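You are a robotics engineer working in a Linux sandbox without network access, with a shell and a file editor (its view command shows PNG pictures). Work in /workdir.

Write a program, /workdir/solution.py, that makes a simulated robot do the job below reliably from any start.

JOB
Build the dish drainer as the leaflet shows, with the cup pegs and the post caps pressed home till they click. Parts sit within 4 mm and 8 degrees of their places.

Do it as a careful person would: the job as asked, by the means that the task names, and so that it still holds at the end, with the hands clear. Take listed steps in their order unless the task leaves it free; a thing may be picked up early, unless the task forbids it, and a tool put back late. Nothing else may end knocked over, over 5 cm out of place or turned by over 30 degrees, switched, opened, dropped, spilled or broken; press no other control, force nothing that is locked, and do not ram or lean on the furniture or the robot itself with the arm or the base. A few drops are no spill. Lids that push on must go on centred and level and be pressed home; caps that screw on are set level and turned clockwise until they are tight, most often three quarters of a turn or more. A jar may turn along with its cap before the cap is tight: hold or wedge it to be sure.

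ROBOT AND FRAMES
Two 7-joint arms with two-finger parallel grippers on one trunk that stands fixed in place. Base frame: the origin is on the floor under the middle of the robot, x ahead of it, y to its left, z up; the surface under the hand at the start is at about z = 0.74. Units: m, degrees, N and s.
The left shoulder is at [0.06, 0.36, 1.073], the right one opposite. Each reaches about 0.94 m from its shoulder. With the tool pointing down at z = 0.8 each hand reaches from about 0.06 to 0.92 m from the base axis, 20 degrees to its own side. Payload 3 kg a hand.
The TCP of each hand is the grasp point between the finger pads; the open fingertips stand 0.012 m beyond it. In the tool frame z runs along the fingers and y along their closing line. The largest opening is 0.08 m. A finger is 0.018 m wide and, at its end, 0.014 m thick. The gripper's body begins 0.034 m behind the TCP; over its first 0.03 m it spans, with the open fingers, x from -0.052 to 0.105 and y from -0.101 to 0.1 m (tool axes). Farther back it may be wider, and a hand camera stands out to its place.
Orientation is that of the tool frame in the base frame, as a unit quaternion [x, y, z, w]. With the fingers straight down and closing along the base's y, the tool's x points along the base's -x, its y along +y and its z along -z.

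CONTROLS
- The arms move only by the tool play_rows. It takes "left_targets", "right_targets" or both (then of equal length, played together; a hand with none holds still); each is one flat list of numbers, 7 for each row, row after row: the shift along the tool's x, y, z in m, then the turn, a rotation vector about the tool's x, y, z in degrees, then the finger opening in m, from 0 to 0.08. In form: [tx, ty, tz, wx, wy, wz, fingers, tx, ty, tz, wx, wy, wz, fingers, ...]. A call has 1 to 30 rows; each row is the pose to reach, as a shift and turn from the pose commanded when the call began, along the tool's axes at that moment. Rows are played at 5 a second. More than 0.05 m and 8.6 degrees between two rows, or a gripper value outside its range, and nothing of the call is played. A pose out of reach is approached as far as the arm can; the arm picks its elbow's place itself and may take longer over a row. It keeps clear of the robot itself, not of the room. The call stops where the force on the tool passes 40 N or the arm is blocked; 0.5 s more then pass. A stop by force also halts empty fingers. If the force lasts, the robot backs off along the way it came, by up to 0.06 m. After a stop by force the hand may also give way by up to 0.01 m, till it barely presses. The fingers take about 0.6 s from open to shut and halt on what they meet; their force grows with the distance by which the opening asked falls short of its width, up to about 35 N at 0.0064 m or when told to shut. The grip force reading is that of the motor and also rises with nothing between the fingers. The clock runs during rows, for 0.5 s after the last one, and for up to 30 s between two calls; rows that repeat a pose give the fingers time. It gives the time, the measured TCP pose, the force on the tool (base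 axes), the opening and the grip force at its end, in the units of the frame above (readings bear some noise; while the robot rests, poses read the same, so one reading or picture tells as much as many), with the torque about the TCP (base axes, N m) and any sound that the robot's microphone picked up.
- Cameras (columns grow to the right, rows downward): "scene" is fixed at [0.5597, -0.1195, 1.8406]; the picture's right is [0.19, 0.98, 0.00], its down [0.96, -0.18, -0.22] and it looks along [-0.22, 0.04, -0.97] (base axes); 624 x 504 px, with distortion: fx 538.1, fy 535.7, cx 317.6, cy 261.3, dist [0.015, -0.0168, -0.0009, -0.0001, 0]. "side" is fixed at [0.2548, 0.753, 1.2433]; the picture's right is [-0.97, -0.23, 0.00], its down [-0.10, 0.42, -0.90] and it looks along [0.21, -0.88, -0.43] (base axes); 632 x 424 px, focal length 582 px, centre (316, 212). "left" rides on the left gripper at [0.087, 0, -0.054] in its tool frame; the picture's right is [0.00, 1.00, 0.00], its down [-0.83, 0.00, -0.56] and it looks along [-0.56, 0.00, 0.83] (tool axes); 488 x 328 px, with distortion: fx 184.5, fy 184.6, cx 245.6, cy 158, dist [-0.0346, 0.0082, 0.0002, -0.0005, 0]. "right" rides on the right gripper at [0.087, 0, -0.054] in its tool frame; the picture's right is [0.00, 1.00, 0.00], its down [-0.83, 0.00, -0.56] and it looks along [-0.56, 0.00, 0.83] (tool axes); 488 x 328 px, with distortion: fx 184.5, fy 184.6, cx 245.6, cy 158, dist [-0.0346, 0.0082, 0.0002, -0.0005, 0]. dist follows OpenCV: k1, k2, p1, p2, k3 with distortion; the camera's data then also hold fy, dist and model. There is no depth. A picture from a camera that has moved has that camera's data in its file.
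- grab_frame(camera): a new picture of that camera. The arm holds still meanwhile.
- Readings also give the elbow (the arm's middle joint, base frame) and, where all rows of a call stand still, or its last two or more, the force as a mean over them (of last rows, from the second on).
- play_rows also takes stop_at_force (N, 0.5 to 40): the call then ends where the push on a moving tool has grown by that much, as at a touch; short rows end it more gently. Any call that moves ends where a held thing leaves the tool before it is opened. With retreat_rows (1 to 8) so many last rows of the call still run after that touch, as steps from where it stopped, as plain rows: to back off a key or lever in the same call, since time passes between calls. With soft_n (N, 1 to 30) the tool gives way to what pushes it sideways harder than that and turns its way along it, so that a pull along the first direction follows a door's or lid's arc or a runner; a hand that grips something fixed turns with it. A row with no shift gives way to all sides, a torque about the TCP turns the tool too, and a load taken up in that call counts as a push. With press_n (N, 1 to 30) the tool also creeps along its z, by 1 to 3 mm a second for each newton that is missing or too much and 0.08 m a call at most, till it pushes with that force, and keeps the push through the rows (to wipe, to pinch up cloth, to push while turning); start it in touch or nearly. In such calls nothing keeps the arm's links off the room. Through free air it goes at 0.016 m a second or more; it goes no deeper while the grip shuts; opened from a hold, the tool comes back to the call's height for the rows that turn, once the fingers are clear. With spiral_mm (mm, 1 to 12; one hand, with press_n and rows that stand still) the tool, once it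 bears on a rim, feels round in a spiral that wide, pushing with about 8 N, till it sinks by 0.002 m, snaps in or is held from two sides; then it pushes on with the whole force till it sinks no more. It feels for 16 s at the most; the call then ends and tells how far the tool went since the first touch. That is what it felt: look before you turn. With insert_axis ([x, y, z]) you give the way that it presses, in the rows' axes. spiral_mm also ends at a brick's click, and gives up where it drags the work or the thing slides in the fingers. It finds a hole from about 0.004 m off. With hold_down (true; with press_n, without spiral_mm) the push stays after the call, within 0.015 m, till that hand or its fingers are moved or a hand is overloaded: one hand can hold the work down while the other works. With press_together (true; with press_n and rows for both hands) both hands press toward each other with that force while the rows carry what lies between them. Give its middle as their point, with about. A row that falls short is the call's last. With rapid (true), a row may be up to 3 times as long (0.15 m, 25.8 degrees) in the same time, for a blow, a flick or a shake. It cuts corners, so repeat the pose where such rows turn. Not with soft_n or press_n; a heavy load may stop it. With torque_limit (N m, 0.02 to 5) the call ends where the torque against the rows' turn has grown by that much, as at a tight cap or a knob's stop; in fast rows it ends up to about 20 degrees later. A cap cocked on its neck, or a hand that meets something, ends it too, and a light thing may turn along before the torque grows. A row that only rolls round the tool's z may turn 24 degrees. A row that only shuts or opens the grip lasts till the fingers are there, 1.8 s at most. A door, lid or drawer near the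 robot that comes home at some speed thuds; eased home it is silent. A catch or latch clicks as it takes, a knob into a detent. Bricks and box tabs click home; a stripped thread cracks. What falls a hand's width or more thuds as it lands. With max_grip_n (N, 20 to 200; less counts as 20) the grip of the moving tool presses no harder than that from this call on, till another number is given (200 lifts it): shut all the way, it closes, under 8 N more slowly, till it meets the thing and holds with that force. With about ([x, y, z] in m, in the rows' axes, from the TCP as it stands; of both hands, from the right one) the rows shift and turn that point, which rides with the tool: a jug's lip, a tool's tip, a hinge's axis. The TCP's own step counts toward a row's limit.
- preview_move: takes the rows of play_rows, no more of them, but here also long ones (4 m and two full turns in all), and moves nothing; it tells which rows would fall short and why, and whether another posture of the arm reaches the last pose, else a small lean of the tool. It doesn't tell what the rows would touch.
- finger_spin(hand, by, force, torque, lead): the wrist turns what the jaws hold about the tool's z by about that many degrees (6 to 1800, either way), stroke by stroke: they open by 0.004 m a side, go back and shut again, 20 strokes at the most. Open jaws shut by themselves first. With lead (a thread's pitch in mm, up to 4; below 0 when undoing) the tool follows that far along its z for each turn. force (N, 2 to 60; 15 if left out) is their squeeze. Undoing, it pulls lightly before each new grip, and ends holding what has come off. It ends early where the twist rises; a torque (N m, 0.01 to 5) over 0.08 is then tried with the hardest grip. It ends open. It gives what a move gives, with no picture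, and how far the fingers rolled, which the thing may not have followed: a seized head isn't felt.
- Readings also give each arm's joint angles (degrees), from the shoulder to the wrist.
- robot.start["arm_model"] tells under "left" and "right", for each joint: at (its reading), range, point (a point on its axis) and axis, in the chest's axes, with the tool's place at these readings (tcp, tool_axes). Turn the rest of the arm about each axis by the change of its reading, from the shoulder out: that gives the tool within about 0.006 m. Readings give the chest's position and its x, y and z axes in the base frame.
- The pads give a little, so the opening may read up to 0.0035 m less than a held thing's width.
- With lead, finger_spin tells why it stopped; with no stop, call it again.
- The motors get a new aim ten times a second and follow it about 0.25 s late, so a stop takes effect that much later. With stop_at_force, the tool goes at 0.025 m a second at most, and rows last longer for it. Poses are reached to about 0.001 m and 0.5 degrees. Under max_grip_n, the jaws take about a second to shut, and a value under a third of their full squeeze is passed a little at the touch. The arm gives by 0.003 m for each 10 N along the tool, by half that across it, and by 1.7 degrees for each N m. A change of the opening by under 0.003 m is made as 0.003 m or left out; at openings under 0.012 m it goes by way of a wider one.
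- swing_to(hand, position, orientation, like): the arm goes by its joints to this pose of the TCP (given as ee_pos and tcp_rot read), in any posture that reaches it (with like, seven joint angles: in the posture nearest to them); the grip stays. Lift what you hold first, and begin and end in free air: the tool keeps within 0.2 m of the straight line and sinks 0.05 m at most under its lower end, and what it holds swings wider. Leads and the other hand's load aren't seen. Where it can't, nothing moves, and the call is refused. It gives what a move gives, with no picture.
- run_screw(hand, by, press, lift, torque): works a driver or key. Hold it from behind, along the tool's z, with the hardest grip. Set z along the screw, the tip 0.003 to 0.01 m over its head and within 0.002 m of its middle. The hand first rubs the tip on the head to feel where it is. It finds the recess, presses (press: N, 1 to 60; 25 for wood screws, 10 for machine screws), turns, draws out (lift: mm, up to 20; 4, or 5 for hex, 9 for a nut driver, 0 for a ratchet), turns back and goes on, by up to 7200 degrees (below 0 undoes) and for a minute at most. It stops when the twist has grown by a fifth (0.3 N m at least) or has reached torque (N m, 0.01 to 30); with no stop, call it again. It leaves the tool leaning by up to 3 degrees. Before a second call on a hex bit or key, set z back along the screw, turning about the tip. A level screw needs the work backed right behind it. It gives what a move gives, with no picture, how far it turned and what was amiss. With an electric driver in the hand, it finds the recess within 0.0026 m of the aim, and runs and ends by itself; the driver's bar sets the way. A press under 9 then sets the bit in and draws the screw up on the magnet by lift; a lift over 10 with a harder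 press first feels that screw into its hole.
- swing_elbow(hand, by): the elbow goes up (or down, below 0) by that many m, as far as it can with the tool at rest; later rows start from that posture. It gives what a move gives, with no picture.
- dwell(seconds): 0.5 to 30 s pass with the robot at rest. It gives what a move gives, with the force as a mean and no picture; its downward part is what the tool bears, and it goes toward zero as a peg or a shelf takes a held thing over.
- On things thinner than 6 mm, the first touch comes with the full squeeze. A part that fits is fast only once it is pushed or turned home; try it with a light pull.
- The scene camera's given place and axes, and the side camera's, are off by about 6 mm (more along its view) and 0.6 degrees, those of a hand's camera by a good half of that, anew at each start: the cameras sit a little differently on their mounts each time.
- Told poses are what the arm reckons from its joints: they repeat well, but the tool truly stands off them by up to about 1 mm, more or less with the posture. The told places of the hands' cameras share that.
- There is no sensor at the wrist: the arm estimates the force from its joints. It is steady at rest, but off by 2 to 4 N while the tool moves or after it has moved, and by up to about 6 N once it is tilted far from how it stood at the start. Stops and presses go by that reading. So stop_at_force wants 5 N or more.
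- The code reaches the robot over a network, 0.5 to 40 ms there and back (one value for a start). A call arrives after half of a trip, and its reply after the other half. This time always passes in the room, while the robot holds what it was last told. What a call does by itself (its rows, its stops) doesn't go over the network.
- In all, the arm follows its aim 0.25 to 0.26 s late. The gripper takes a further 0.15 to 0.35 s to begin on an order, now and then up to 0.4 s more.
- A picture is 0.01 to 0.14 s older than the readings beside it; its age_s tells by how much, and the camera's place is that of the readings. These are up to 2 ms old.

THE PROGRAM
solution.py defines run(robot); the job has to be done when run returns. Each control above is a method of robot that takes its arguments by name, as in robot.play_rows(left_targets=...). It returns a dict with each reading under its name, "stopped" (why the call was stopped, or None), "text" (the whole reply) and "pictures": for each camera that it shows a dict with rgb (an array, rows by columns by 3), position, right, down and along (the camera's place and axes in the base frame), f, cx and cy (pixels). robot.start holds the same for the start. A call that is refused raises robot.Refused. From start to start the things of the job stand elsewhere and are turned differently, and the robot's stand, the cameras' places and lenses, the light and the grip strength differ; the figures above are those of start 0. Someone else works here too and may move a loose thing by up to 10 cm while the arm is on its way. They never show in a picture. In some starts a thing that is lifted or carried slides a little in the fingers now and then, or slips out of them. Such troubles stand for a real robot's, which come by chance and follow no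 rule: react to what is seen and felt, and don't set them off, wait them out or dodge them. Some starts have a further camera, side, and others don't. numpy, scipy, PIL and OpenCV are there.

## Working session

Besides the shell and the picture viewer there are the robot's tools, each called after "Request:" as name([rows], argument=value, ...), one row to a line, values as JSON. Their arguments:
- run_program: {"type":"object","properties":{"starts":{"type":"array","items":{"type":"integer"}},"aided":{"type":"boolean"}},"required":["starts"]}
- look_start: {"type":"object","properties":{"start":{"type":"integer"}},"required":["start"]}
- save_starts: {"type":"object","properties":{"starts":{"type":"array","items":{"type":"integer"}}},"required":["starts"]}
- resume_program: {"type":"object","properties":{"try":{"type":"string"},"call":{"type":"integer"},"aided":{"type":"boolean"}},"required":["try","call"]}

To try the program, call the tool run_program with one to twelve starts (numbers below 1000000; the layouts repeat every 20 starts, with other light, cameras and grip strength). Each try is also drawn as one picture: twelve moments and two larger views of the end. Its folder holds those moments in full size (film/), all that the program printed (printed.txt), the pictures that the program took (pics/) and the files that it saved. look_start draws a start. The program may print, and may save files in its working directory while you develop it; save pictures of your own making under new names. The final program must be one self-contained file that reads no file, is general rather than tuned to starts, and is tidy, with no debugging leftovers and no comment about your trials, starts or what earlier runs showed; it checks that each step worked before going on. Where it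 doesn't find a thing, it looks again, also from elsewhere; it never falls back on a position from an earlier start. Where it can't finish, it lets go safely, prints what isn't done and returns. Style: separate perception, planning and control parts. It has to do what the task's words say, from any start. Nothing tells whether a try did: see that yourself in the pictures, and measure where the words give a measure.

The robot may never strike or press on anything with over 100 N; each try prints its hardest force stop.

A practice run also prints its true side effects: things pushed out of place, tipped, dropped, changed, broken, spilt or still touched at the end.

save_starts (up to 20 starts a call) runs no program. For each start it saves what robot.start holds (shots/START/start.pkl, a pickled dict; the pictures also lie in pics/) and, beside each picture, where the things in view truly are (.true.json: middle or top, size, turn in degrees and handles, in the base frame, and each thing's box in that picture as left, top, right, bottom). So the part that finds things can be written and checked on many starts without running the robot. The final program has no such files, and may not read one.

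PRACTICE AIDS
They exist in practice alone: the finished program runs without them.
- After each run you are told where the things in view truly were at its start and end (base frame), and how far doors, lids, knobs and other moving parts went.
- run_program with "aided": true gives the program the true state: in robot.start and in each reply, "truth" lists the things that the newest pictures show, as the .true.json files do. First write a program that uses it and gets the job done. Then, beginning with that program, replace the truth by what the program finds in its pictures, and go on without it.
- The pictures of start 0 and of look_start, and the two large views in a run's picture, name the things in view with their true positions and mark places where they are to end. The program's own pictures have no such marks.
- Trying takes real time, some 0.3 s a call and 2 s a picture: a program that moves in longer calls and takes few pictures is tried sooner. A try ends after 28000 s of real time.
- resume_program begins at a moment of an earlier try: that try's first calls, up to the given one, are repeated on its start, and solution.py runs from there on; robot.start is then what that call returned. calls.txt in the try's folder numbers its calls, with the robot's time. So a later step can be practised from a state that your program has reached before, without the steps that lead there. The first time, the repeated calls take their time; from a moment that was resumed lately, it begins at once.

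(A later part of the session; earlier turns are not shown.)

```bash
cd /workdir; cat dev/p3*.py
```

```text
def best_views(views, place, count=2):
    """The views that show a place most sharply."""
    point = place[None, :3, 3]
    views = [view for view in views if view.sees(point, view.cover(()))[0]]
    return sorted(views, key=lambda view: -view.merit(point[0]))[:count]


class Thing:
    """A shape at a pose; the model is the look by which it was found."""

    def __init__(self, shape, place, model=None):
        self.shape, self.pose, self.model = shape, place, model or shape

    @property
    def fallen(self):
        return tilt(self.pose) > 10

    @property
    def middle(self):
        return carry(self.pose, [0, 0, self.shape.height / 2])

    @property
    def points(self):
        return carry(self.pose, self.shape.points)

    @property
    def solids(self):
        return [carry(self.pose, solid) for solid in self.shape.solids]

    @property
    def tops(self):
        return highest(self.points) if self.fallen else carry(self.pose, self.shape.tops)

    def overlaps(self, others):
        """Whether it shares ground with any of the others."""
        if any(other.shape is self.shape and apart(self.pose, other.pose) < 0.02 for other in others):
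            return True
        ground = cKDTree(np.concatenate([other.tops[:, :2] for other in others]))
        return (ground.query(self.tops[::3, :2])[0] < 0.005).mean() > 0.3


class World:
    """What is known of the table: the base, the racks, the loose parts, the built ones (with their
    poses on the base), and the highest that other things, the clutter, may stand."""

    def __init__(self, base):
        self.base, self.racks, self.loose, self.hands = base, [], [], []
        self.built = {}
        self.table, self.clutter = np.ones(table_grid(CELL, 0).shape[:2], bool), np.zeros((0, 3))

    def slot(self, shape, index):
        """Where a part is to go; rails and caps follow the pins of the posts as these were measured."""
        place = ON_BASE[shape][index]
        posts = {RAIL: (index, index + 2), CAP: (index,)}.get(shape, ())
        if posts and all((POST, post) in self.built for post in posts):
            pins = np.array([carry(self.built[POST, post], [0, 0, POST.height]) for post in posts])
            x, y, _ = pins[-1] - pins[0]
            place = pose(*pins.mean(0)[:2], place[2, 3], -np.degrees(np.arctan2(x, y)))
        return self.base @ place

    def open_slots(self, shape):
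        return [index for index in range(len(ON_BASE[shape])) if (shape, index) not in self.built]

    def parts(self, shape):
        return [part for part in self.loose if part.shape is shape]

    def things(self, *left_out):
        fitted = [Thing(shape, self.base @ place) for (shape, _), place in self.built.items()]
        loose = [part for part in self.loose if part not in left_out]
        return [Thing(BASE, self.base)] + self.racks + self.hands + fitted + loose

    def solids(self, *left_out):
        return [solid for thing in self.things(*left_out) for solid in thing.solids]

    def tops(self, *left_out):
        return np.concatenate([thing.tops for thing in self.things(*left_out)])

    def at_step(self, shape):
        """The world as it will be when the parts of this shape are due."""
        later, done = copy.copy(self), ORDER[:ORDER.index(shape)]
        later.loose = [part for part in self.loose if part.shape not in done]
        later.built = {(kind, index): place for kind in done for index, place in enumerate(ON_BASE[kind])}
        return later

    def cells(self, points):
        cells = np.round((points[:, :2] - TABLE_AREA[::2]) / CELL).astype(int)
        return tuple(np.clip(cells, 0, np.array(self.table.shape) - 1).T)

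    def on_table(self, points):
        return self.table[self.cells(points)]

    def candidates(self, views, shape):
        """Fits for a thing that stands on the table, the best first."""
        known, solids, fits = self.things(), self.solids(), []
        variants = nudges((-1.5, 0, 1.5)) if shape.symmetry else nudges()
        for guess in spot_standing(views, shape, 20 if shape.symmetry else 60):
            near = best_views(views, shifted(guess, z=shape.height))
            if near and not Thing(shape, guess).overlaps(known):
                fits.append(fit(near, shape, guess, None, solids, 0.006, variants))
        return sorted((found for found in fits if found.count > 30), key=lambda found: -found.support)

    def find_racks(self, views):
        """Find each rack together with the parts that stand in it."""
        plates = [found.pose @ pose(yaw=turn) for found in self.candidates(views, RACK)[:6] for turn in (0, 180)]
        for kinds in ((HOOP,), (PEG, POST)):
            rack = stocked_rack(*kinds)
            fits = [fit(best_views(views, plate, 3), rack, plate, radius=0.005) for plate in plates]
            best = max(fits, key=lambda found: found.support, default=None)
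            note('rack', best, [round(float(f.support), 2) for f in fits])  # DEBUG
            if best and best.support > 0.66 and not self.parts(kinds[0]):
                self.racks.append(Thing(RACK, best.pose))
                self.loose += [Thing(kind, best.pose @ place) for kind in kinds for place in IN_RACK[kind]]

    def find_parts(self, views, shape):
        """Find the parts of this shape that are still missed."""
        for found in self.candidates(views, shape):
            part = Thing(shape, found.pose)
            if len(self.parts(shape)) < len(self.open_slots(shape)) and found.support > 0.65:
                if not part.overlaps(self.things()) and self.on_table(part.pose[None, :3, 3])[0]:
                    note(shape.name, found)  # DEBUG
                    self.loose.append(part)

    def screens(self, *left_out):
        """The solids of the parts, which may hide a fallen one."""
        return [solid for thing in self.things(*left_out) if thing.shape not in (BASE, RACK) for solid in thing.solids]

    def refresh(self, views, centre):
        """Follow the parts on the table near a place, which a falling part may have shifted."""
        for part in self.loose:
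            if part.shape.mark and not part.fallen and np.linalg.norm((part.middle - centre)[:2]) < 0.25:
                variants = nudges((-4, -2, 0, 2, 4)) if part.shape is RAIL else nudges()
                near = best_views(views, part.pose, 3)
                found = fit(near, part.shape, part.pose, None, self.solids(part), 0.015, variants)
                if found.support > 0.65 and found.count > 40:
                    part.pose = found.pose

    def fits_in_holes(self, views, shape):
        """Fits for a part that has dropped into a rack's holes or into a place on the base."""
        holes = [rack.pose @ place for rack in self.racks for place in IN_RACK.get(shape, ())]
        holes += [self.slot(shape, index) for index in self.open_slots(shape)]
        model = shape.sunk(0.019) if shape in IN_RACK else shape
        for hole in holes:
            near = best_views(views, shifted(hole, z=shape.height), 4)
            if len(near) > 1:
                yield fit(near, model, hole, SEATED * (1, 1, 6, 1, 1, 1), self.solids(), 0.002, leanings(shape)), model

    def fits_by_signs(self, views, shape, centre, radius):
        """Fits for a part that lies anyhow within the radius of the centre."""
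        clutter, masks = cKDTree(self.clutter[:, :2]), self.screens()
        screens = self.screens(*self.parts(RAIL)) if shape is not RAIL else masks
        for sign in SIGNS[shape]:
            reach = radius + sign.mark.points.max() + 0.01
            area = np.repeat(centre[:2], 2) + np.array([-1, 1, -1, 1]) * reach
            marks = [mark for mark in spot(views, sign.mark, FALLEN_HEIGHTS, 80, area, masks)
                     if self.on_table(mark[None, :3, 3])[0] and clutter.query(mark[:2, 3])[0] > CELL]
            for mark in marks[:12]:
                near = best_views(views, mark, 4)
                if len(near) > 1:
                    yield follow_sign(near, sign, mark, screens), sign.model

    def find_stray(self, views, shape, centre, radius):
        """Parts of this shape that may be near a place, in whatever pose, the likeliest first."""
        taken, strays = [thing.middle for thing in self.things() if thing.shape is shape], []
        fits = [*self.fits_in_holes(views, shape), *self.fits_by_signs(views, shape, centre, radius)]
        for found, model in sorted(fits, key=lambda entry: -entry[0].support * min(entry[0].count, 100)):
            part = Thing(shape, found.pose, model)
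            anew = all(np.linalg.norm(part.middle - other) > 0.015 for other in taken)
            sound = found.support > 0.55 and found.count > 40 and part.points[:, 2].min() > TABLE - 0.005
            if found.support > 0.5: note('   stray', shape.name, part.middle, round(tilt(part.pose)), round(found.support, 2), found.count, anew, sound)  # DEBUG
            if anew and sound and np.linalg.norm((part.middle - centre)[:2]) < 1.5 * radius:
                strays.append(part)
                taken.append(part.middle)
        return strays

    def missing(self):
        return [shape for shape in ORDER if len(self.parts(shape)) < len(self.open_slots(shape))]

    def survey(self, views):
        self.table, heights = map_table(views, self.base)
        if len(self.racks) < 2:
            self.find_racks(views)
        for shape in self.missing():
            if shape.mark:
                self.find_parts(views, shape)
        grid = table_grid(CELL, TABLE + heights)
        known = cKDTree(self.tops(*self.parts(CAP))[:, :2]).query(grid[..., :2])[0] < 0.03
        self.clutter = grid[~known & (heights > 0.035)]
```

```bash
cd /workdir; cat dev/p4*.py
```

```text
# ---------------------------------------------------------------------------
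# Planning
# ---------------------------------------------------------------------------

SIDES = {"left": 1, "right": -1}
OTHER = {"left": "right", "right": "left"}
LEANS = (0, 10, -10, 20, -20, 30, -30)
EASY, HARD = 3.0, 5.0
LANE = ((0, 0.24), (-0.15, 0.22), (-0.15, 0.1), (-0.15, -0.03), (-0.15, -0.22), (0, -0.25))

# A way for the hand to stand on a part: its turn about the part's axis, and the fingers' opening.
Stand = namedtuple("Stand", "cost turn opening")
Plan = namedtuple("Plan", "cost side part grip take put")
Grasp = namedtuple("Grasp", "cost side part grip width opening handed")
NO_STAND = Stand(np.inf, 0, 0)


def shoulder(side):
    return np.array([0.06, 0.36 * SIDES[side], 1.073])


def bearing(side, tool):
    x, y, _ = tool[:3, 3] - shoulder(side)
    return np.degrees(np.arctan2(y, x))


def aimed(x, y, z, yaw=0.0, pitch=0.0, roll=0.0):
    """The tool's pose: pointing down with this yaw, and then leaning by the pitch and roll."""
    return pose(x, y, z, yaw) @ twist([0, 0, 0, roll, pitch, 0]) @ DOWN


def tool_angles(side, tool):
    """The tool's yaw, counted within the wrist's range, and its pitch and roll."""
    _, _, z, w = Rotation.from_matrix((tool @ DOWN)[:3, :3]).as_quat()
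    yaw = 2 * np.degrees(np.arctan2(z, w))
    roll, pitch = difference(pose(yaw=yaw), tool @ DOWN)[3:5]
    middle = bearing(side, tool) - 45 * SIDES[side]
    return np.array([middle + wrap(yaw - middle), pitch, roll])


def wrist(side, tool):
    """The middle of the wrist, which lies behind the hand and toward the shoulder."""
    behind = carry(tool, [0, 0, -0.21])
    toward = shoulder(side) - behind
    return behind + 0.088 * unit(toward - tool[:3, 2] * (toward @ tool[:3, 2]))


def stretch(side, tool):
    return np.linalg.norm(wrist(side, tool) - shoulder(side))


def strain(side, tool):
    """How awkward a pose is for the arm; infinite if it is out of reach."""
    yaw, towards = tool_angles(side, tool)[0], bearing(side, tool)
    near, far = stretch(side, tool), stretch(side, shifted(tool, z=0.12))
    across = np.linalg.norm((tool[:3, 3] - shoulder(OTHER[side]))[:2])
    if abs(yaw - towards + 45 * SIDES[side]) > 150 or near < 0.205 or max(near, far) > 0.71 or across < 0.3:
        return np.inf
    return abs(yaw - towards / 3) / 90 + max(0.24 - near, far - 0.66, 0) * 50


def within_reach(side, tool):
    """The pose, drawn toward the shoulder or away from it as far as the arm needs."""
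    out = pose(yaw=bearing(side, tool))[:3, 0] * 0.01
    while stretch(side, tool) > 0.69:
        tool = shifted(tool, *-out)
    while stretch(side, tool) < 0.23:
        tool = shifted(tool, *out)
    return tool


def viewpoint(side, x, y, height, yaw=0, pitch=0):
    """The tool's pose that puts its camera at this height over a place on the table."""
    tool = pose(x, y, TABLE + height, yaw, pitch) @ DOWN @ pose(*-CAMERA[:3, 3])
    return within_reach(side, tool)


def grip_on(shape, lean):
    """The tool's pose on a part; a leaning hand grips higher, to keep its fingertips off the ground."""
    handling = HANDLING[shape]
    height = handling.height + 0.009 * abs(np.sin(np.radians(lean)))
    return pose(z=height, yaw=handling.yaw, pitch=lean) @ DOWN


def gripping(place, grip):
    """The tool's pose for this grip on a part that may lean a little: the hand does not lean with it."""
    tool = upright(place) @ grip
    tool[:3, 3] = carry(place, grip[:3, 3])
    return tool


def settled(held, grip):
    """A part's pose in the tool frame once the pads have centred it and squared it up."""
    off = difference(np.eye(4), inverse(held @ grip))
    return inverse(grip @ pose(off[0], 0, off[2], pitch=off[4]))


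def gap(boxes, tool, tops):
    """The least room between these boxes of the hand and the points, on its way straight down."""
    down = -tool[2, :3]
    level = unit(np.cross(np.eye(3), down))
    normals = np.r_[level, -level, np.diag(np.sign(down))]
    normals = normals[np.linalg.norm(normals, axis=1) > 0.5].T
    ends = boxes.mean(1) @ normals + (boxes[:, 1] - boxes[:, 0]) / 2 @ np.abs(normals)
    return ((carry(inverse(tool), tops) @ normals)[:, None] - ends).max(-1).min(initial=1.0)


def underside(boxes, tool):
    """The height of the lowest corner of these boxes of the hand."""
    return (carry(tool, boxes.mean(1))[:, 2] - (boxes[:, 1] - boxes[:, 0]) / 2 @ np.abs(tool[2, :3])).min()


def hand_room(side, tool, tops):
    lowest = underside(HAND, tool)
    tops = tops[tops[:, 2] > lowest - 0.015]
    to_wrist = wrist(side, tool) - tops
    to_wrist[:, 2] = np.maximum(to_wrist[:, 2], 0)
    return min(lowest - TABLE, gap(HAND, tool, tops), np.linalg.norm(to_wrist, axis=1).min(initial=1.0) - 0.075)


def crowding(side, tool, width, tops, clutter):
    """The cost of coming straight down to a pose, and the best opening for it.

    The clutter's heights are only upper bounds, so the hand may cut into them, at a price.
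    """
    room = hand_room(side, tool, tops)
    if room < 0.003:
        return np.inf, 0
    room = min(room, hand_room(side, tool, clutter) - CELL / 2)
    if room < -0.02:
        return np.inf, 0
    tops = np.r_[tops, clutter]
    tops = tops[np.linalg.norm(tops[:, :2] - tool[:2, 3], axis=1) < width / 2 + 0.05]
    choices = []
    for slack, cost in ((0.007, 0), (0.005, 0.3), (0.0035, 0.7), (0.0025, 1.4)):
        free = gap(finger_boxes(width + 2 * slack), tool, tops)
        choices.append((cost + max(0.005 - free, 0) * 500 if free > 0.001 else np.inf, width + 2 * slack))
    cost, opening = min(choices)
    return cost + max(0.015 - room, 0) * 200, opening


def around(points, place):
    return points[np.linalg.norm(points[:, :2] - place[:2, 3], axis=1) < 0.26]


def is_barred(side, tool, barred):
    return any(side == arm and np.abs(tool - other).max() < 0.02 for arm, other in barred)


def best_stand(side, shape, place, grip, tops, clutter, barred=()):
    tops, clutter = around(tops, place), around(clutter, place)
    step = shape.symmetry or (5 if shape is CAP else 15)
    tools = {turn: place @ pose(yaw=turn) @ grip for turn in range(0, 360, step)}
    best = NO_STAND
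    for cost, turn in sorted((strain(side, tool), turn) for turn, tool in tools.items()):
        if cost >= best.cost:
            break
        if not is_barred(side, tools[turn], barred):
            more, opening = crowding(side, tools[turn], HANDLING[shape].width, tops, clutter)
            best = min(best, Stand(cost + more, turn, opening))
    return best


def plan_move(world, parts, target, barred=(), sides=tuple(SIDES)):
    """The best part, arm and grasp for bringing one of these parts to the target; None if none does."""
    shape, best = parts[0].shape, None
    beside = {part: world.tops(part) for part in parts}
    there = world.tops(*parts) if len(parts) == 1 else world.tops()
    clutter = world.clutter if target[2, 3] < TABLE + 0.005 else world.clutter[:0]
    for lean in LEANS:
        grip, cost = grip_on(shape, lean), abs(lean) / 10
        for side in sides:
            if best and best.cost <= cost:
                return best
            put = best_stand(side, shape, target, grip, there, clutter, barred)
            for part in parts if put.cost < np.inf else ():
                take = best_stand(side, shape, upright(part.pose), grip, beside[part], world.clutter, barred)
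                if cost + put.cost + take.cost < (best.cost if best else np.inf):
                    best = Plan(cost + put.cost + take.cost, side, part, grip, take, put)
    return best


def cost_to_take(world, part, place, leans=LEANS):
    """How hard it would be to pick the part up, if it stood at this place."""
    tops, best = world.tops(part), np.inf
    for lean in leans:
        for side in SIDES if best > abs(lean) / 10 else ():
            stand = best_stand(side, part.shape, place, grip_on(part.shape, lean), tops, world.clutter)
            best = min(best, stand.cost + abs(lean) / 10)
    return best


def free_places(world, part, starts, radius, margin):
    """Poses on the bare table where the part has room, shifted as little as may be from the starts."""
    edge = table_grid(CELL, 0)[~world.table]
    ground = cKDTree(np.r_[world.tops(part), world.clutter, edge][:, :2])
    outline = part.shape.points[:: 1 + len(part.shape.points) // 80]
    steps = (0.005, 0.02) if part.shape is RAIL else (0.02, 0.02)
    for x, y in sorted(lattice(*(spaced(-radius, radius, step) for step in steps)), key=np.linalg.norm):
        for start in starts:
            points = carry(start, outline) + (x, y, 0)
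            if world.on_table(points).all() and ground.query(points[:, :2])[0].min() > margin:
                yield shifted(start, x, y)


def plan_setting_aside(world, part, suits, radius):
    """The nearest free place that suits, and the move there."""
    here = at_height(upright(part.pose), TABLE)
    turns = (0, wrap(heading(world.base) - heading(here), 180)) if part.shape is RAIL else (0,)
    places = free_places(world, part, [here @ pose(yaw=turn) for turn in turns], radius, 0.012)
    if not part.fallen and cost_to_take(world, part, upright(part.pose)) < np.inf:
        for place in itertools.islice(filter(suits, places), 30):
            plan = plan_move(world, [part], place)
            if plan:
                return plan, place
    return None


def plan_clearing(world):
    """The next move for a loose part that the growing drainer would put out of the hands' reach."""
    for part in world.parts(RAIL) + world.parts(CAP):
        later = world.at_step(part.shape)
        if part.shape is RAIL:
            later.loose = [other for other in later.loose if other.shape is not RAIL]
        cost = cost_to_take(later, part, upright(part.pose))
        if cost > HARD and cost > cost_to_take(world, part, upright(part.pose)) + 1:
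            move = plan_making_room(world, part)
            if move:
                return move
    return None


def plan_making_room(world, part):
    """Set the part aside, or else first a part that takes up the room for it."""
    def handy(scene, item, radius):
        later = scene.at_step(item.shape)
        return plan_setting_aside(scene, item, lambda place: cost_to_take(later, item, place, (0,)) < EASY, radius)

    move = handy(world, part, 0.1)
    for other in world.parts(RAIL) + world.parts(CAP):
        if move is None and other is not part and cKDTree(part.tops).query(other.tops)[0].min() < 0.08:
            scene = copy.copy(world)
            scene.loose = [item for item in world.loose if item is not other]
            wish = handy(scene, part, 0.1)
            if wish:
                scene.loose = world.loose + [Thing(part.shape, wish[1])]
                move = handy(scene, other, 0.2)
    return move or handy(world, part, 0.3)


def plan_relay(world, part, target):
    """A move to a place from which one arm can bring the part to the target."""
    def suits(place):
        scene, moved = copy.copy(world), Thing(part.shape, place)
        scene.loose = [moved if item is part else item for item in world.loose]
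        return cost_to_take(scene, moved, place, (0,)) < EASY and plan_move(scene, [moved], target) is not None

    return plan_setting_aside(world, part, suits, 0.3)


def ways_to_grip(part):
    """The handles of a part that lies anyhow, each with a pose of the tool on it from above."""
    steps = range(0, 360, 15)
    turns = Rotation.from_euler("XY", lattice(steps, steps), degrees=True).as_matrix()
    for handle in HANDLES[part.shape]:
        frame = part.pose @ handle.frame
        if not handle.flat:
            frame = frame @ pose(roll=-np.degrees(np.arctan2(frame[2, 1], frame[2, 2])))
        axes = frame[:3, :3] @ (turns[np.abs(turns[:, 1, 1]) > 0.99] if handle.flat else turns)
        for attitude in axes[(axes[:, 2, 2] < -0.65) & (np.abs(axes[:, 2, 1]) < 0.55)]:
            tool = frame.copy()
            tool[:3, :3] = attitude
            yield handle, tool


def offer(side, grip):
    """The giving hand's pose that shows a part upright, in mid air, to the other hand."""
    x, y, _ = grip[:3, 2]
    tool = pose(yaw=-80 * SIDES[side] - np.degrees(np.arctan2(y, x))) @ grip
    tool[:3, 3] = 0.36, -0.05 * SIDES[side], 0.95
    return tool


def leaves_room(shape, handle, grip):
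    """Whether the other hand can take the part from above out of this grip."""
    camera_away = carry(inverse(grip), [0, 0, HANDLING[shape].height])[0] < 0
    return handle.spare and camera_away and abs(grip[2, 2]) < 0.3


def way_to_lay(shape, held):
    """The cost and the tool's pose for letting go of a part low over the table, upright if it can stand."""
    ways, fingers = [], finger_boxes(0.03)
    for pitch, roll in [(pitch, 0) for pitch in range(-20, 61, 10)] + [(0, 45), (0, -45)]:
        tool = aimed(0, 0, 0, 0, pitch, roll)
        part = Thing(shape, tool @ held)
        foot = part.points[:, 2].min()
        lowest = min(foot, underside(fingers, tool) - 0.001, underside(HAND, tool) - 0.006)
        slant = abs(wrap(tilt(part.pose), 180 if shape is RAIL else 360))
        if shape in (CAP, RAIL) or (shape is POT and slant < 10):
            cost = max(slant - 25, slant / 10) / 10
        else:
            cost = (part.middle[2] - lowest) * 40
        ways.append((cost + (foot - lowest) * 40 + abs(pitch) / 100, at_height(tool, TABLE - lowest)))
    return min(ways, key=lambda way: way[0])


def plan_laying_down(world, side, load, width):
    """The tool's pose from which to let go of a load, at a free place that both hands reach."""
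    part = way_to_lay(load.shape, load.pose)[1] @ load.pose
    x, y, _ = part[:3, 1 if load.shape is RAIL else 2]
    facing = wrap(heading(world.base), 180) - np.degrees(np.arctan2(y, x))
    turns = (90, -90) if load.shape is RAIL else (0, 45, -45, 90, -90, 180)
    starts, tops = [pose(0.33, 0, 0, facing + turn) @ part for turn in turns], world.tops()
    for margin in (0.05, 0.03, 0.012):
        for place in itertools.islice(free_places(world, load, starts, 0.28, margin), 300):
            tool = place @ inverse(load.pose)
            if strain(side, tool) + crowding(side, tool, width, around(tops, tool), world.clutter)[0] < HARD:
                return tool
    return None


def grasp_cost(side, part, tool, width, tops, clutter):
    """The cost of gripping a fallen part from this pose, and the opening for it."""
    cost, opening = crowding(side, tool, width, tops, clutter)
    fingers = finger_boxes(opening)
    if cost == np.inf or underside(fingers, tool) < TABLE + 0.0008:
        return np.inf, 0
    ready, boxes = tool @ pose(z=-0.03), np.r_[HAND, fingers]
    on_the_way = gap(boxes, ready, np.r_[tops, part.tops])
    on_the_part = gap(boxes, DOWN, carry(DOWN @ inverse(tool), part.points))
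    return (cost, opening) if min(on_the_way, on_the_part) > 0.001 else (np.inf, 0)


def plan_rescue(world, part, target, barred=()):
    """The best grasp on a part that lies anyhow: to hand it over for the target, or else to lay it down."""
    shape, choices = part.shape, []
    tops, clutter = around(world.tops(part), part.pose), around(world.clutter, part.pose)
    takers = [side for side in SIDES if any(
        best_stand(side, shape, target, grip_on(shape, lean), world.tops(part), clutter[:0], barred).cost < np.inf
        for lean in LEANS)]
    for handle, tool in ways_to_grip(part):
        grip = inverse(part.pose) @ tool
        cost = tilt(tool @ DOWN) / 30 + abs(tool[2, 1]) * 4 + np.linalg.norm(tool[:3, 3] - part.middle) * 10
        for side in SIDES:
            awkward = strain(side, tool)
            if awkward < np.inf:
                handed = (OTHER[side] in takers and leaves_room(shape, handle, grip)
                          and strain(side, offer(side, grip)) < np.inf)
                rest = 0 if handed else 5 + way_to_lay(shape, inverse(grip))[0]
                choices += [Grasp(cost + awkward + rest + short * 150, side, part, grip @ pose(z=-short),
                                  handle.width, 0, handed) for short in (0, 0.003, 0.006, 0.008, 0.0095)]
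    best = None
    for grasp in sorted(choices, key=lambda choice: choice.cost):
        if best and grasp.cost >= best.cost:
            break
        tool = part.pose @ grasp.grip
        if not is_barred(grasp.side, tool, barred):
            more, opening = grasp_cost(grasp.side, part, tool, grasp.width, tops, clutter)
            if grasp.cost + more < (best.cost if best else np.inf):
                best = grasp._replace(cost=grasp.cost + more, opening=opening)
    return best


def track(corners):
    """Points 1 cm apart along a level way."""
    legs = zip(corners, corners[1:])
    return np.concatenate([a + np.outer(spaced(0, 1, CELL / (np.linalg.norm(b - a) + 1e-6)), b - a) for a, b in legs])


def cruising_height(world, tools, load=None):
    """The TCP's height at which the hand and its load clear all that lies under these poses."""
    tops = np.r_[world.tops(), world.clutter]
    ground = np.full(world.table.shape, TABLE, np.float32)
    np.maximum.at(ground, world.cells(tops), tops[:, 2])
    ground = cv2.dilate(ground, np.ones((5, 5)))
    carried = np.r_[HAND_POINTS, load.points] if load else HAND_POINTS
    points = np.concatenate([carry(at_height(tool, 0), carried) for tool in tools])
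    return (ground[world.cells(points)] - points[:, 2]).max() + 0.03


def plan_route(world, side, start, end):
    """The corners of a way for a load: round tall things, among which a fallen part is out of reach."""
    tops = np.r_[world.tops(), world.clutter]
    tall = cKDTree(tops[tops[:, 2] > TABLE + 0.06, :2])
    facing = pose(*world.base[:2, 3], 1.0, wrap(heading(world.base), 180))
    lane = [facing @ pose(x, y) @ DOWN for x, y in LANE]
    lane = [tool[:2, 3] for tool in lane if 0.22 < stretch(side, tool) < 0.66]
    detours = [lane[first:last][::way] for first in range(len(lane)) for last in range(first, len(lane) + 1)
               for way in (1, -1)]

    def cost(corners):
        points = track(corners)
        return (1 + 5 * np.clip(2 - tall.query(points)[0] / 0.04, 0, 1)).sum()

    return min(([start[:2, 3], *detour, end[:2, 3]] for detour in detours), key=cost)
```

```bash
cd /workdir; cat dev/p5*.py dev/p7*.py
```

```text
# ---------------------------------------------------------------------------
# Control
# ---------------------------------------------------------------------------

class Trouble(Exception):
    """A step did not work."""


class Missed(Trouble):
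    """A part has left the fingers, or is not where it was thought to be."""

    def __init__(self, shape, point):
        super().__init__(f"a {shape.name} has gone astray")
        self.shape, self.point = shape, point


class Arm:
    """One arm. Its poses are those that its camera's data give, which are the most exact."""

    def __init__(self, robot, side):
        self.robot, self.side = robot, side
        self.mount, self.bias, self.clicks, self.load = np.eye(4), np.zeros(3), 0, None
        self.read(robot.start)
        self.aim, self.opening = self.tool, min(self.width, 0.08)

    def read(self, reply):
        self.tool = np.eye(4)
        self.tool[:3, :3] = Rotation.from_quat(reply[f"{self.side}_tcp_rot"]).as_matrix()
        self.tool[:3, 3] = reply[f"{self.side}_ee_pos"] + self.bias
        self.width = reply[f"{self.side}_gripper_width"]
        self.force = np.array(reply[f"{self.side}_contact_force"])  # DEBUG
        self.stopped = reply.get("stopped")
        _LAST.update(time=reply.get("time"))  # DEBUG
        heard = [line for line in reply.get("text", "").splitlines() if line.startswith("heard")]
        self.clicks += any("snap" in line or "click" in line for line in heard)
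        if heard or self.stopped: note('   !', self.side, heard, (self.stopped or '').split(';')[0].replace('the force on the tool changed by as much as was asked', 'F'), self.tool, self.force)  # DEBUG

    def check_load(self):
        if self.load and (self.width < 0.003 or "left the tool" in (self.stopped or "")):
            shape, self.load = self.load.shape, None
            note('SLIP', shape.name, self.tool)  # DEBUG
            raise Missed(shape, self.tool[:3, 3])

    def look(self):
        reply = self.robot.grab_frame(camera=self.side)
        view = View(reply["pictures"][self.side], self.mount, self.width)
        self.bias = self.bias + view.tool[:3, 3] - self.tool[:3, 3]
        self.aim = self.tool = view.tool
        keep(reply, self.side, self)  # DEBUG
        return view

    def rows(self, poses):
        rows = [np.r_[difference(self.aim, goal), self.opening] for goal in poses]
        return {f"{self.side}_targets": np.concatenate(rows).tolist()}

    def play(self, poses, **options):
        """Play these poses; False if the call was stopped."""
        debug_drop(self, poses, options)  # DEBUG
        try:
            self.read(self.robot.play_rows(**self.rows(poses), **options))
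        except self.robot.Refused as refusal:
            raise Trouble(f"a move was refused: {refusal}") from refusal
        self.aim = self.tool if self.stopped else poses[-1]
        self.check_load()
        return not self.stopped

    def way(self, start, end, step=0.045, turn=8.0):
        """Poses along a straight line, turning the way that the wrist's range allows."""
        first, last = (np.r_[tool[:3, 3], tool_angles(self.side, tool)] for tool in (start, end))
        change = last - first
        count = int(max(np.linalg.norm(change[:3]) / step, np.linalg.norm(change[3:]) / turn)) + 1
        return [aimed(*(first + change * k / count)) for k in range(1, count + 1)]

    def path(self, *corners, step=0.045):
        return [tool for start, end in zip(corners, corners[1:]) for tool in self.way(start, end, step)]

    def move(self, *goals, step=0.045, **options):
        """Go through the goals in free air; False if the arm was stopped or fell short."""
        poses = self.path(self.aim, *goals, step=step) + [goals[-1]]
        for first in range(0, len(poses), 30):
            if not self.play(poses[first:first + 30], **options):
                return False
            error = difference(self.aim, self.tool)
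            if np.linalg.norm(error[:3]) > 0.006 or np.linalg.norm(error[3:]) > 2:
                note('   short', self.side, self.aim, error * [1e3, 1e3, 1e3, 1, 1, 1])  # DEBUG
                self.aim = self.tool
                return False
        return True

    def creep(self, goal):
        """Go slowly to the goal, among things; False if the hand touched one."""
        return self.move(goal, step=0.008, stop_at_force=8)

    def lift(self, height, step=0.045):
        self.move(shifted(self.aim, z=height), step=step)

    def push(self, z, force):
        """Go slowly down to this height, or until the tool bears with this force."""
        poses = self.way(self.aim, at_height(self.aim, z), 0.0025)
        for first in range(0, len(poses), 25):
            if not self.play(poses[first:first + 25], stop_at_force=force):
                break
        note('   push', round(z, 4), self.tool, self.force)  # DEBUG
        if not self.stopped:
            self.play([at_height(self.aim, self.tool[2, 3])] * 2)

    def feel_round(self):
        """Search in a spiral for the hole that the held part has missed."""
        down = (self.aim[:3, :3].T @ [0, 0, -1]).tolist()
        self.play([self.aim] * 10, press_n=10, spiral_mm=4, insert_axis=down)
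        self.aim = self.tool

    def grip(self, width):
        """Shut the fingers; False, with the fingers open again, if what they meet is not this wide."""
        opening, self.opening = self.opening, 0.0
        self.play([self.aim] * 3)
        note(' grip', self.width, self.force)  # DEBUG
        holds = abs(self.width + 0.001 - width) < 0.003
        if not holds:
            self.release(opening)
        return holds

    def release(self, opening):
        self.opening, self.load = min(opening, 0.08), None
        self.play([self.aim] * 3)


import pickle, time  # DEBUG
_LAST = {}  # DEBUG
_CFG = dict()  # DEBUG
_N = [0]  # DEBUG
def _fmt(a):  # DEBUG
    if isinstance(a, Fit): return '%s|%.2f,%d' % (_fmt(a.pose), a.support, a.count)  # DEBUG
    if isinstance(a, Stand): return '[%.1f t%d o%.0f]' % (a.cost, a.turn, a.opening * 1e3)  # DEBUG
    if isinstance(a, np.ndarray) and a.shape == (4, 4): return '(%.4f %.4f %.4f %.1f)' % (*a[:3, 3], heading(a))  # DEBUG
    if isinstance(a, np.ndarray): return '[' + ' '.join('%.3g' % round(x, 4 if np.abs(a).max() < .1 else 2) for x in a.ravel()) + ']'  # DEBUG
    if isinstance(a, list): return '[' + ' '.join(map(_fmt, a)) + ']'  # DEBUG
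    return str(a)  # DEBUG
def note(*a):  # DEBUG
    line = '%03d ' % _N[0] + ' '.join(map(_fmt, a))  # DEBUG
    if globals().get('_OFFLINE'): print(line)  # DEBUG
    else: open('log.txt', 'a').write(line + '\n')  # DEBUG
def keep(reply, cam, arm):  # DEBUG
    _N[0] += 1; picture = reply['pictures'][cam]  # DEBUG
    p = {k: v for k, v in picture.items() if k != 'rgb'}; p['png'] = cv2.imencode('.png', picture['rgb'])[1]  # DEBUG
    p['truth'] = reply.get('truth'); _LAST['truth'] = _LAST.get('truth', [])[-4:] + [p['truth'] or []]; p['time'] = _LAST.get('time')  # DEBUG
    if arm: p.update(w=arm.width, mount=arm.mount, side=arm.side)  # DEBUG
    pickle.dump(p, open('v%03d.pkl' % _N[0], 'wb'))  # DEBUG
def dump(name, w):  # DEBUG
    pickle.dump(dict(base=w.base, racks=[r.pose for r in w.racks], loose=[(p.shape.name, p.pose) for p in w.loose], built=[(s.name, i) for (s, i), p in w.built.items() if p[2, 3] > 0], table=w.table, clutter=w.clutter), open(name + '.pkl', 'wb'))  # DEBUG
def debug_hold(view, shape, held, tag):  # DEBUG
    pickle.dump((shape.name, held, tag), open('h%03d.pkl' % _N[0], 'wb'))  # DEBUG
_RNG = []  # DEBUG
def debug_arm_drop(arm, part):  # DEBUG
    shape = part.shape; _LAST['part'] = part  # DEBUG
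    if not _RNG: _RNG.append(np.random.default_rng(int(abs(arm.robot.start['pictures']['scene']['position'][0]) * 1e4) + _CFG.get('seed', 0)))  # DEBUG
    arm.fuse = None  # DEBUG
    if _RNG[0].random() < _CFG.get(shape.name.split()[1], 0) and _LAST.get('n', 0) < _CFG.get('most', 99) and _N[0] > 25: arm.fuse = _RNG[0].uniform(0.06, _CFG.get('far', 0.6))  # DEBUG
def debug_drop(arm, poses, options):  # DEBUG
    if not arm.load or getattr(arm, 'fuse', None) is None: return  # DEBUG
    last = arm.aim  # DEBUG
    for k, p in enumerate(poses):  # DEBUG
        arm.fuse -= np.linalg.norm(p[:3, 3] - last[:3, 3]); last = p  # DEBUG
        if arm.fuse < 0 or (options and k == 4):  # DEBUG
            rows = np.array(list(arm.rows(poses[:k + 3]).values())[0]).reshape(-1, 7); rows[k:, 6] = arm.width + 0.012  # DEBUG
            arm.read(arm.robot.play_rows(**{arm.side + '_targets': rows.ravel().tolist()}))  # DEBUG
            shape, arm.aim, arm.load, arm.fuse = arm.load.shape, arm.tool, None, None; _LAST['n'] = _LAST.get('n', 0) + 1  # DEBUG
            note('INJECT', p); raise Missed(shape, arm.tool[:3, 3])  # DEBUG
def debug_truth(part):  # DEBUG
    ts = [t for ts in _LAST.get('truth', []) for t in ts if t['name'] == part.shape.name]  # DEBUG
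    t = min(ts, key=lambda t: np.linalg.norm(part.middle - t['centre']), default=None)  # DEBUG
    return t and 'true %s %s' % (_fmt((part.middle - t['centre']) * 1e3), t.get('tilt'))  # DEBUG
```

```bash
cd /workdir; sed -n 1,260p dev/p6*.py
```

```text
# ---------------------------------------------------------------------------
# The job
# ---------------------------------------------------------------------------

class Job:
    def __init__(self, robot):
        self.robot, self.world = robot, None
        self.arms = {side: Arm(robot, side) for side in SIDES}
        self.barred, self.missed = [], []

    # -- getting about

    def parking(self, arm):
        return pose(0.38, 0.68 * SIDES[arm.side], 1.08) @ DOWN

    def park(self, arm):
        if apart(arm.tool, self.parking(arm)) > 0.02:
            self.travel(arm, self.parking(arm))

    def travel(self, arm, goal):
        """Up, across and down to the goal; a load is carried round the tall things."""
        corners = [arm.aim[:2, 3], goal[:2, 3]]
        if arm.load and arm.load.shape not in (HOOP, RAIL):
            corners = plan_route(self.world, arm.side, arm.aim, goal)
        angles = np.linspace(tool_angles(arm.side, arm.aim), tool_angles(arm.side, goal), len(corners))
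        height = max(arm.aim[2, 3], goal[2, 3])
        way = [aimed(*corner, height, *angle) for corner, angle in zip(corners, angles)]
        if self.world:
            height = max(height, cruising_height(self.world, arm.path(*way), arm.load))
        if arm.load: note('  route', np.array(corners).ravel(), round(height, 3))  # DEBUG
        way = [at_height(tool, height) for tool in way]
        return arm.move(*way, goal) or (not arm.stopped and arm.move(way[-1], goal))

    def over_all(self, arm, tool):
        """The pose, raised if need be to clear what lies under it."""
        return at_height(tool, max(tool[2, 3], cruising_height(self.world, [tool], arm.load))) if self.world else tool

    def take_over(self, side):
        """The arm of this side, with the other one out of its way."""
        for arm in self.arms.values():
            if arm.side != side:
                self.park(arm)
        return self.arms[side]

    def view_from(self, arm, *place):
        self.travel(arm, self.over_all(arm, viewpoint(arm.side, *place)))
        return arm.look()

    def scene_view(self):
        for arm in self.arms.values():
            self.park(arm)
        reply = self.robot.grab_frame(camera="scene")
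        keep(reply, "scene", None)  # DEBUG
        return View(reply["pictures"]["scene"])

    # -- finding things

    def locate_base(self, scene):
        """The base's rough pose, from the scene camera or else from the hands."""
        base = find_base(scene)
        for side, y in (("right", -0.15), ("left", 0.05), ("right", -0.4), ("left", 0.3)):
            if base is None:
                base = find_base(self.view_from(self.take_over(side), 0.48, y, 0.41, 0, 20))
        if base is None:
            raise Trouble("the drainer's base was not found")
        return at_height(upright(base), TABLE)

    def calibrate(self, arm, base):
        """Find the camera's seat from views of the base; gives these views and the base's pose."""
        sign = SIDES[arm.side]
        for shift in (0, 0.02, -0.02):
            x, y = base[0, 3], base[1, 3] + shift
            views = [self.view_from(arm, x - 0.05, y + 0.03 * sign, 0.40, 0, 25)]
            found = find_base(views[0])
            if found is not None:
                base = at_height(upright(found), TABLE)
            x, y = base[0, 3], base[1, 3] + shift
            views += [self.view_from(arm, x + dx, y + dy * sign, height, yaw * sign) for dx, dy, height, yaw in
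                      ((-0.045, -0.07, 0.23, 55), (-0.06, 0.03, 0.17, 0), (-0.07, -0.03, 0.23, 0), (0, 0.09, 0.23, -90))]
            result = calibrate(views, base)
            if result:
                arm.mount = result[0]
                note('calibrated', arm.side, difference(np.eye(4), result[0]), result[1])  # DEBUG
                return views, result[1]
        raise Trouble(f"the {arm.side} hand's camera could not be calibrated")

    def side_views(self, arm, base, places):
        x, y = base[:2, 3]
        return [self.view_from(arm, x + dx, y + dy * SIDES[arm.side], 0.41, 0, pitch) for dx, dy, pitch in places]

    def survey(self):
        for arm in self.arms.values():
            arm.opening = 0.0
            arm.move(at_height(arm.aim, 1.08))
        scene = self.scene_view()
        base, views = self.locate_base(scene), []
        for side in SIDES:
            arm = self.take_over(side)
            close, base = self.calibrate(arm, base)
            views += close + self.side_views(arm, base, ((-0.04, 0.30, 25), (0.06, 0.47, 5)))
        seen = find_base(scene)
        if seen is not None and apart(seen, base) < 0.03:
            scene.remount(inverse(scene.told) @ base @ inverse(upright(seen)) @ scene.told)
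            views.append(scene)
        self.world = World(base)
        self.world.survey(views)
        for places in (((-0.12, 0.18, 25), (0.1, 0.28, 15)), ((-0.1, 0.5, 25), (0.02, 0.1, 10))):
            if self.world.missing():
                for side in SIDES:
                    views += self.side_views(self.take_over(side), base, places)
                self.world.survey(views)
        dump('world', self.world)  # DEBUG

    def look_round(self, point, height, spread):
        """Views of a point from several sides, by the arm that is nearer to it."""
        x, y = point[:2]
        arm = self.take_over(min(SIDES, key=lambda side: np.linalg.norm((point - shoulder(side))[:2])))
        arm.opening = 0.0
        return [self.view_from(arm, x + dx * spread, y + dy * spread, height, 0, 15)
                for dx, dy in ((-0.3, 0), (-1.2, 0.8), (0.1, 1), (0.1, -1), (-1.2, -0.8))]

    def examine(self, part):
        """The part as close views show it, or None if they show none."""
        height = part.middle[2] - TABLE + (0.26 if part.shape is RAIL else 0.16)
        views = self.look_round(part.middle, height, 0.12 if part.shape is RAIL else 0.06)
        self.world.refresh(views, part.middle)
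        strays = self.world.find_stray(views, part.shape, part.middle, 0.05)
        return strays[0] if strays else None

    def hunt(self, shape, point):
        """Search for a part, first round a point and then all over the table."""
        world = self.world
        zones = [zone for zone in table_grid(0.3, TABLE, (0.42, 0.5, -0.52, 0.5))[0] if world.on_table(zone[None])[0]]
        for zone in [point, *sorted(zones, key=lambda other: np.linalg.norm(other - point))]:
            note('HUNT', shape.name, zone)  # DEBUG
            dump('d%03d' % _N[0], world)  # DEBUG
            views = self.look_round(zone, 0.33, 0.12)
            world.refresh(views, zone)
            for guess in world.find_stray(views, shape, zone, 0.24)[:3]:
                part = self.examine(guess)
                if part:
                    note('FOUND', shape.name, part.middle, round(tilt(part.pose)), debug_truth(part))  # DEBUG
                    world.loose.append(part)
                    return

    def track_base(self, views, radius, carried=()):
        """Refine the base's pose on these views; False if they don't show it where it was."""
        world = self.world
        guess = at_height(world.base, TABLE + 0.0005)
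        found = fit(views, BASE, guess, freed(BASE), world.solids() + list(carried), radius)
        note(' base', found)  # DEBUG
        if found.support > 0.55 and found.count > 100:
            world.base = found.pose
        return found.support > 0.55

    def refind_base(self, arm):
        x, y = self.world.base[:2, 3]
        for dx, dy in ((-0.05, 0), (-0.1, 0.1), (-0.1, -0.1)):
            view = self.view_from(arm, x + dx, y + dy, 0.40, 0, 25)
            base = find_base(view, 0.4)
            if base is not None:
                self.world.base = upright(base)
                if self.track_base([view], 0.008):
                    return
        raise Trouble("the drainer's base is lost")

    # -- taking

    def measure(self, arm, plan, giver):
        """Look at the part from two heights, and end just over it; gives its pose as the hand faces it."""
        part, shape = plan.part, plan.part.shape
        racked = shape in IN_RACK
        model, solids = shape.sunk(0.015) if racked else shape, self.world.solids(part)
        spread, variants = freed(shape) + (0, 0, 0, 2, 0.3, 0) * np.array(racked), leanings(shape)
        place = upright(part.pose) @ pose(yaw=plan.take.turn)
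        if giver:
            pads = inverse(place) @ giver.tool
            spread = freed(shape) + (0, 0, 0.002, 3, 3, 0)
            variants = [pads @ pose(pitch=swing) @ inverse(pads) for swing in spaced(-12, 12, 2)]
        top = place[2, 3] + shape.height
        over = at_height(place @ plan.grip, max(top + 0.15, TABLE + 0.21))
        views = []
        if shape is RAIL or giver:
            aside = place[:3, 1] if shape is RAIL else over[:3, 1]
            self.travel(arm, within_reach(arm.side, shifted(over, *(0.11 * aside))))
            views.append(arm.look())
        if not self.travel(arm, over):
            self.bar(arm, place @ plan.grip)
        views.insert(0, arm.look())
        first = fit(views, model, place, spread, solids, 0.012, variants)
        note(' high', first, difference(upright(first.pose), first.pose)[3:5])  # DEBUG
        if first.support < 0.5:
            self.lose(part)
        if not arm.creep(at_height(gripping(first.pose, plan.grip), top + 0.035)):
            self.bar(arm, place @ plan.grip)
        low = arm.look()
        second = fit([low], model, first.pose, None, solids, 0.003)
        both = fit([low] + views, model, first.pose, spread, solids)
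        note(' low', second, both, difference(upright(both.pose), both.pose)[3:5])  # DEBUG
        if min(second.support, both.support) < 0.45:
            self.lose(part)
        part.pose = both.pose @ pose(yaw=-plan.take.turn)
        return both.pose

    def bar(self, arm, tool):
        self.barred.append((arm.side, tool))
        raise Trouble("the hand did not get to its place")

    def lose(self, part):
        if part not in self.world.loose:
            raise Trouble(f"a {part.shape.name} could not be handed over")
        self.world.loose.remove(part)
        raise Missed(part.shape, part.middle)

    def take(self, arm, plan, giver=None):
        """Grip a standing part and draw it clear of its place, or of the giver's fingers."""
        part, shape = plan.part, plan.part.shape
        arm.opening = plan.take.opening
        place = self.measure(arm, plan, giver)
        goal = gripping(place, plan.grip)
        arm.move(at_height(goal, arm.aim[2, 3]))
        if not arm.move(goal, step=0.005, stop_at_force=7):
            self.bar(arm, goal)
        if not arm.grip(HANDLING[shape].width):
            self.lose(part)
        if giver:
            giver.release(giver.width + 0.016)
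            giver.move(giver.aim @ pose(z=-0.06), step=0.01)
        else:
            self.world.loose.remove(part)
        view = arm.look()
        arm.load = Thing(shape, settled(inverse(view.tool) @ place, plan.grip))
        debug_arm_drop(arm, plan.part)  # DEBUG
        debug_hold(view, shape, arm.load.pose, 'grip')  # DEBUG
        arm.lift(0.03, step=0.015)

    def pick_up(self, arm, grasp):
        """Grip a part that lies anyhow, and lift it clear."""
        part, views = grasp.part, []
        arm.opening = grasp.opening
        for rise, aside in ((0.1, 0.04), (0.1, -0.04), (0, 0)):
            ready = part.pose @ grasp.grip @ pose(z=-0.03)
            if rise:
                there = self.travel(arm, self.over_all(arm, shifted(ready @ pose(y=aside), z=rise)))
            else:
                there = arm.move(at_height(ready, arm.aim[2, 3])) and arm.creep(ready)
            if not there:
                self.bar(arm, part.pose @ grasp.grip)
            views.insert(0, arm.look())
            found = fit_fallen(views, part.model, part.pose, self.world.screens(part))
            note(' lying', found, difference(part.pose @ grasp.grip, found.pose @ grasp.grip) * [1e3, 1e3, 1e3, 1, 1, 1])  # DEBUG
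            if found.support < 0.35 and found.count > 40:
                self.lose(part)
            part.pose = found.pose
        goal = part.pose @ grasp.grip
        arm.move(goal @ pose(z=-0.03), step=0.005)
        if not arm.move(goal, step=0.004, stop_at_force=7):
            short = difference(arm.tool, goal)[2]
```

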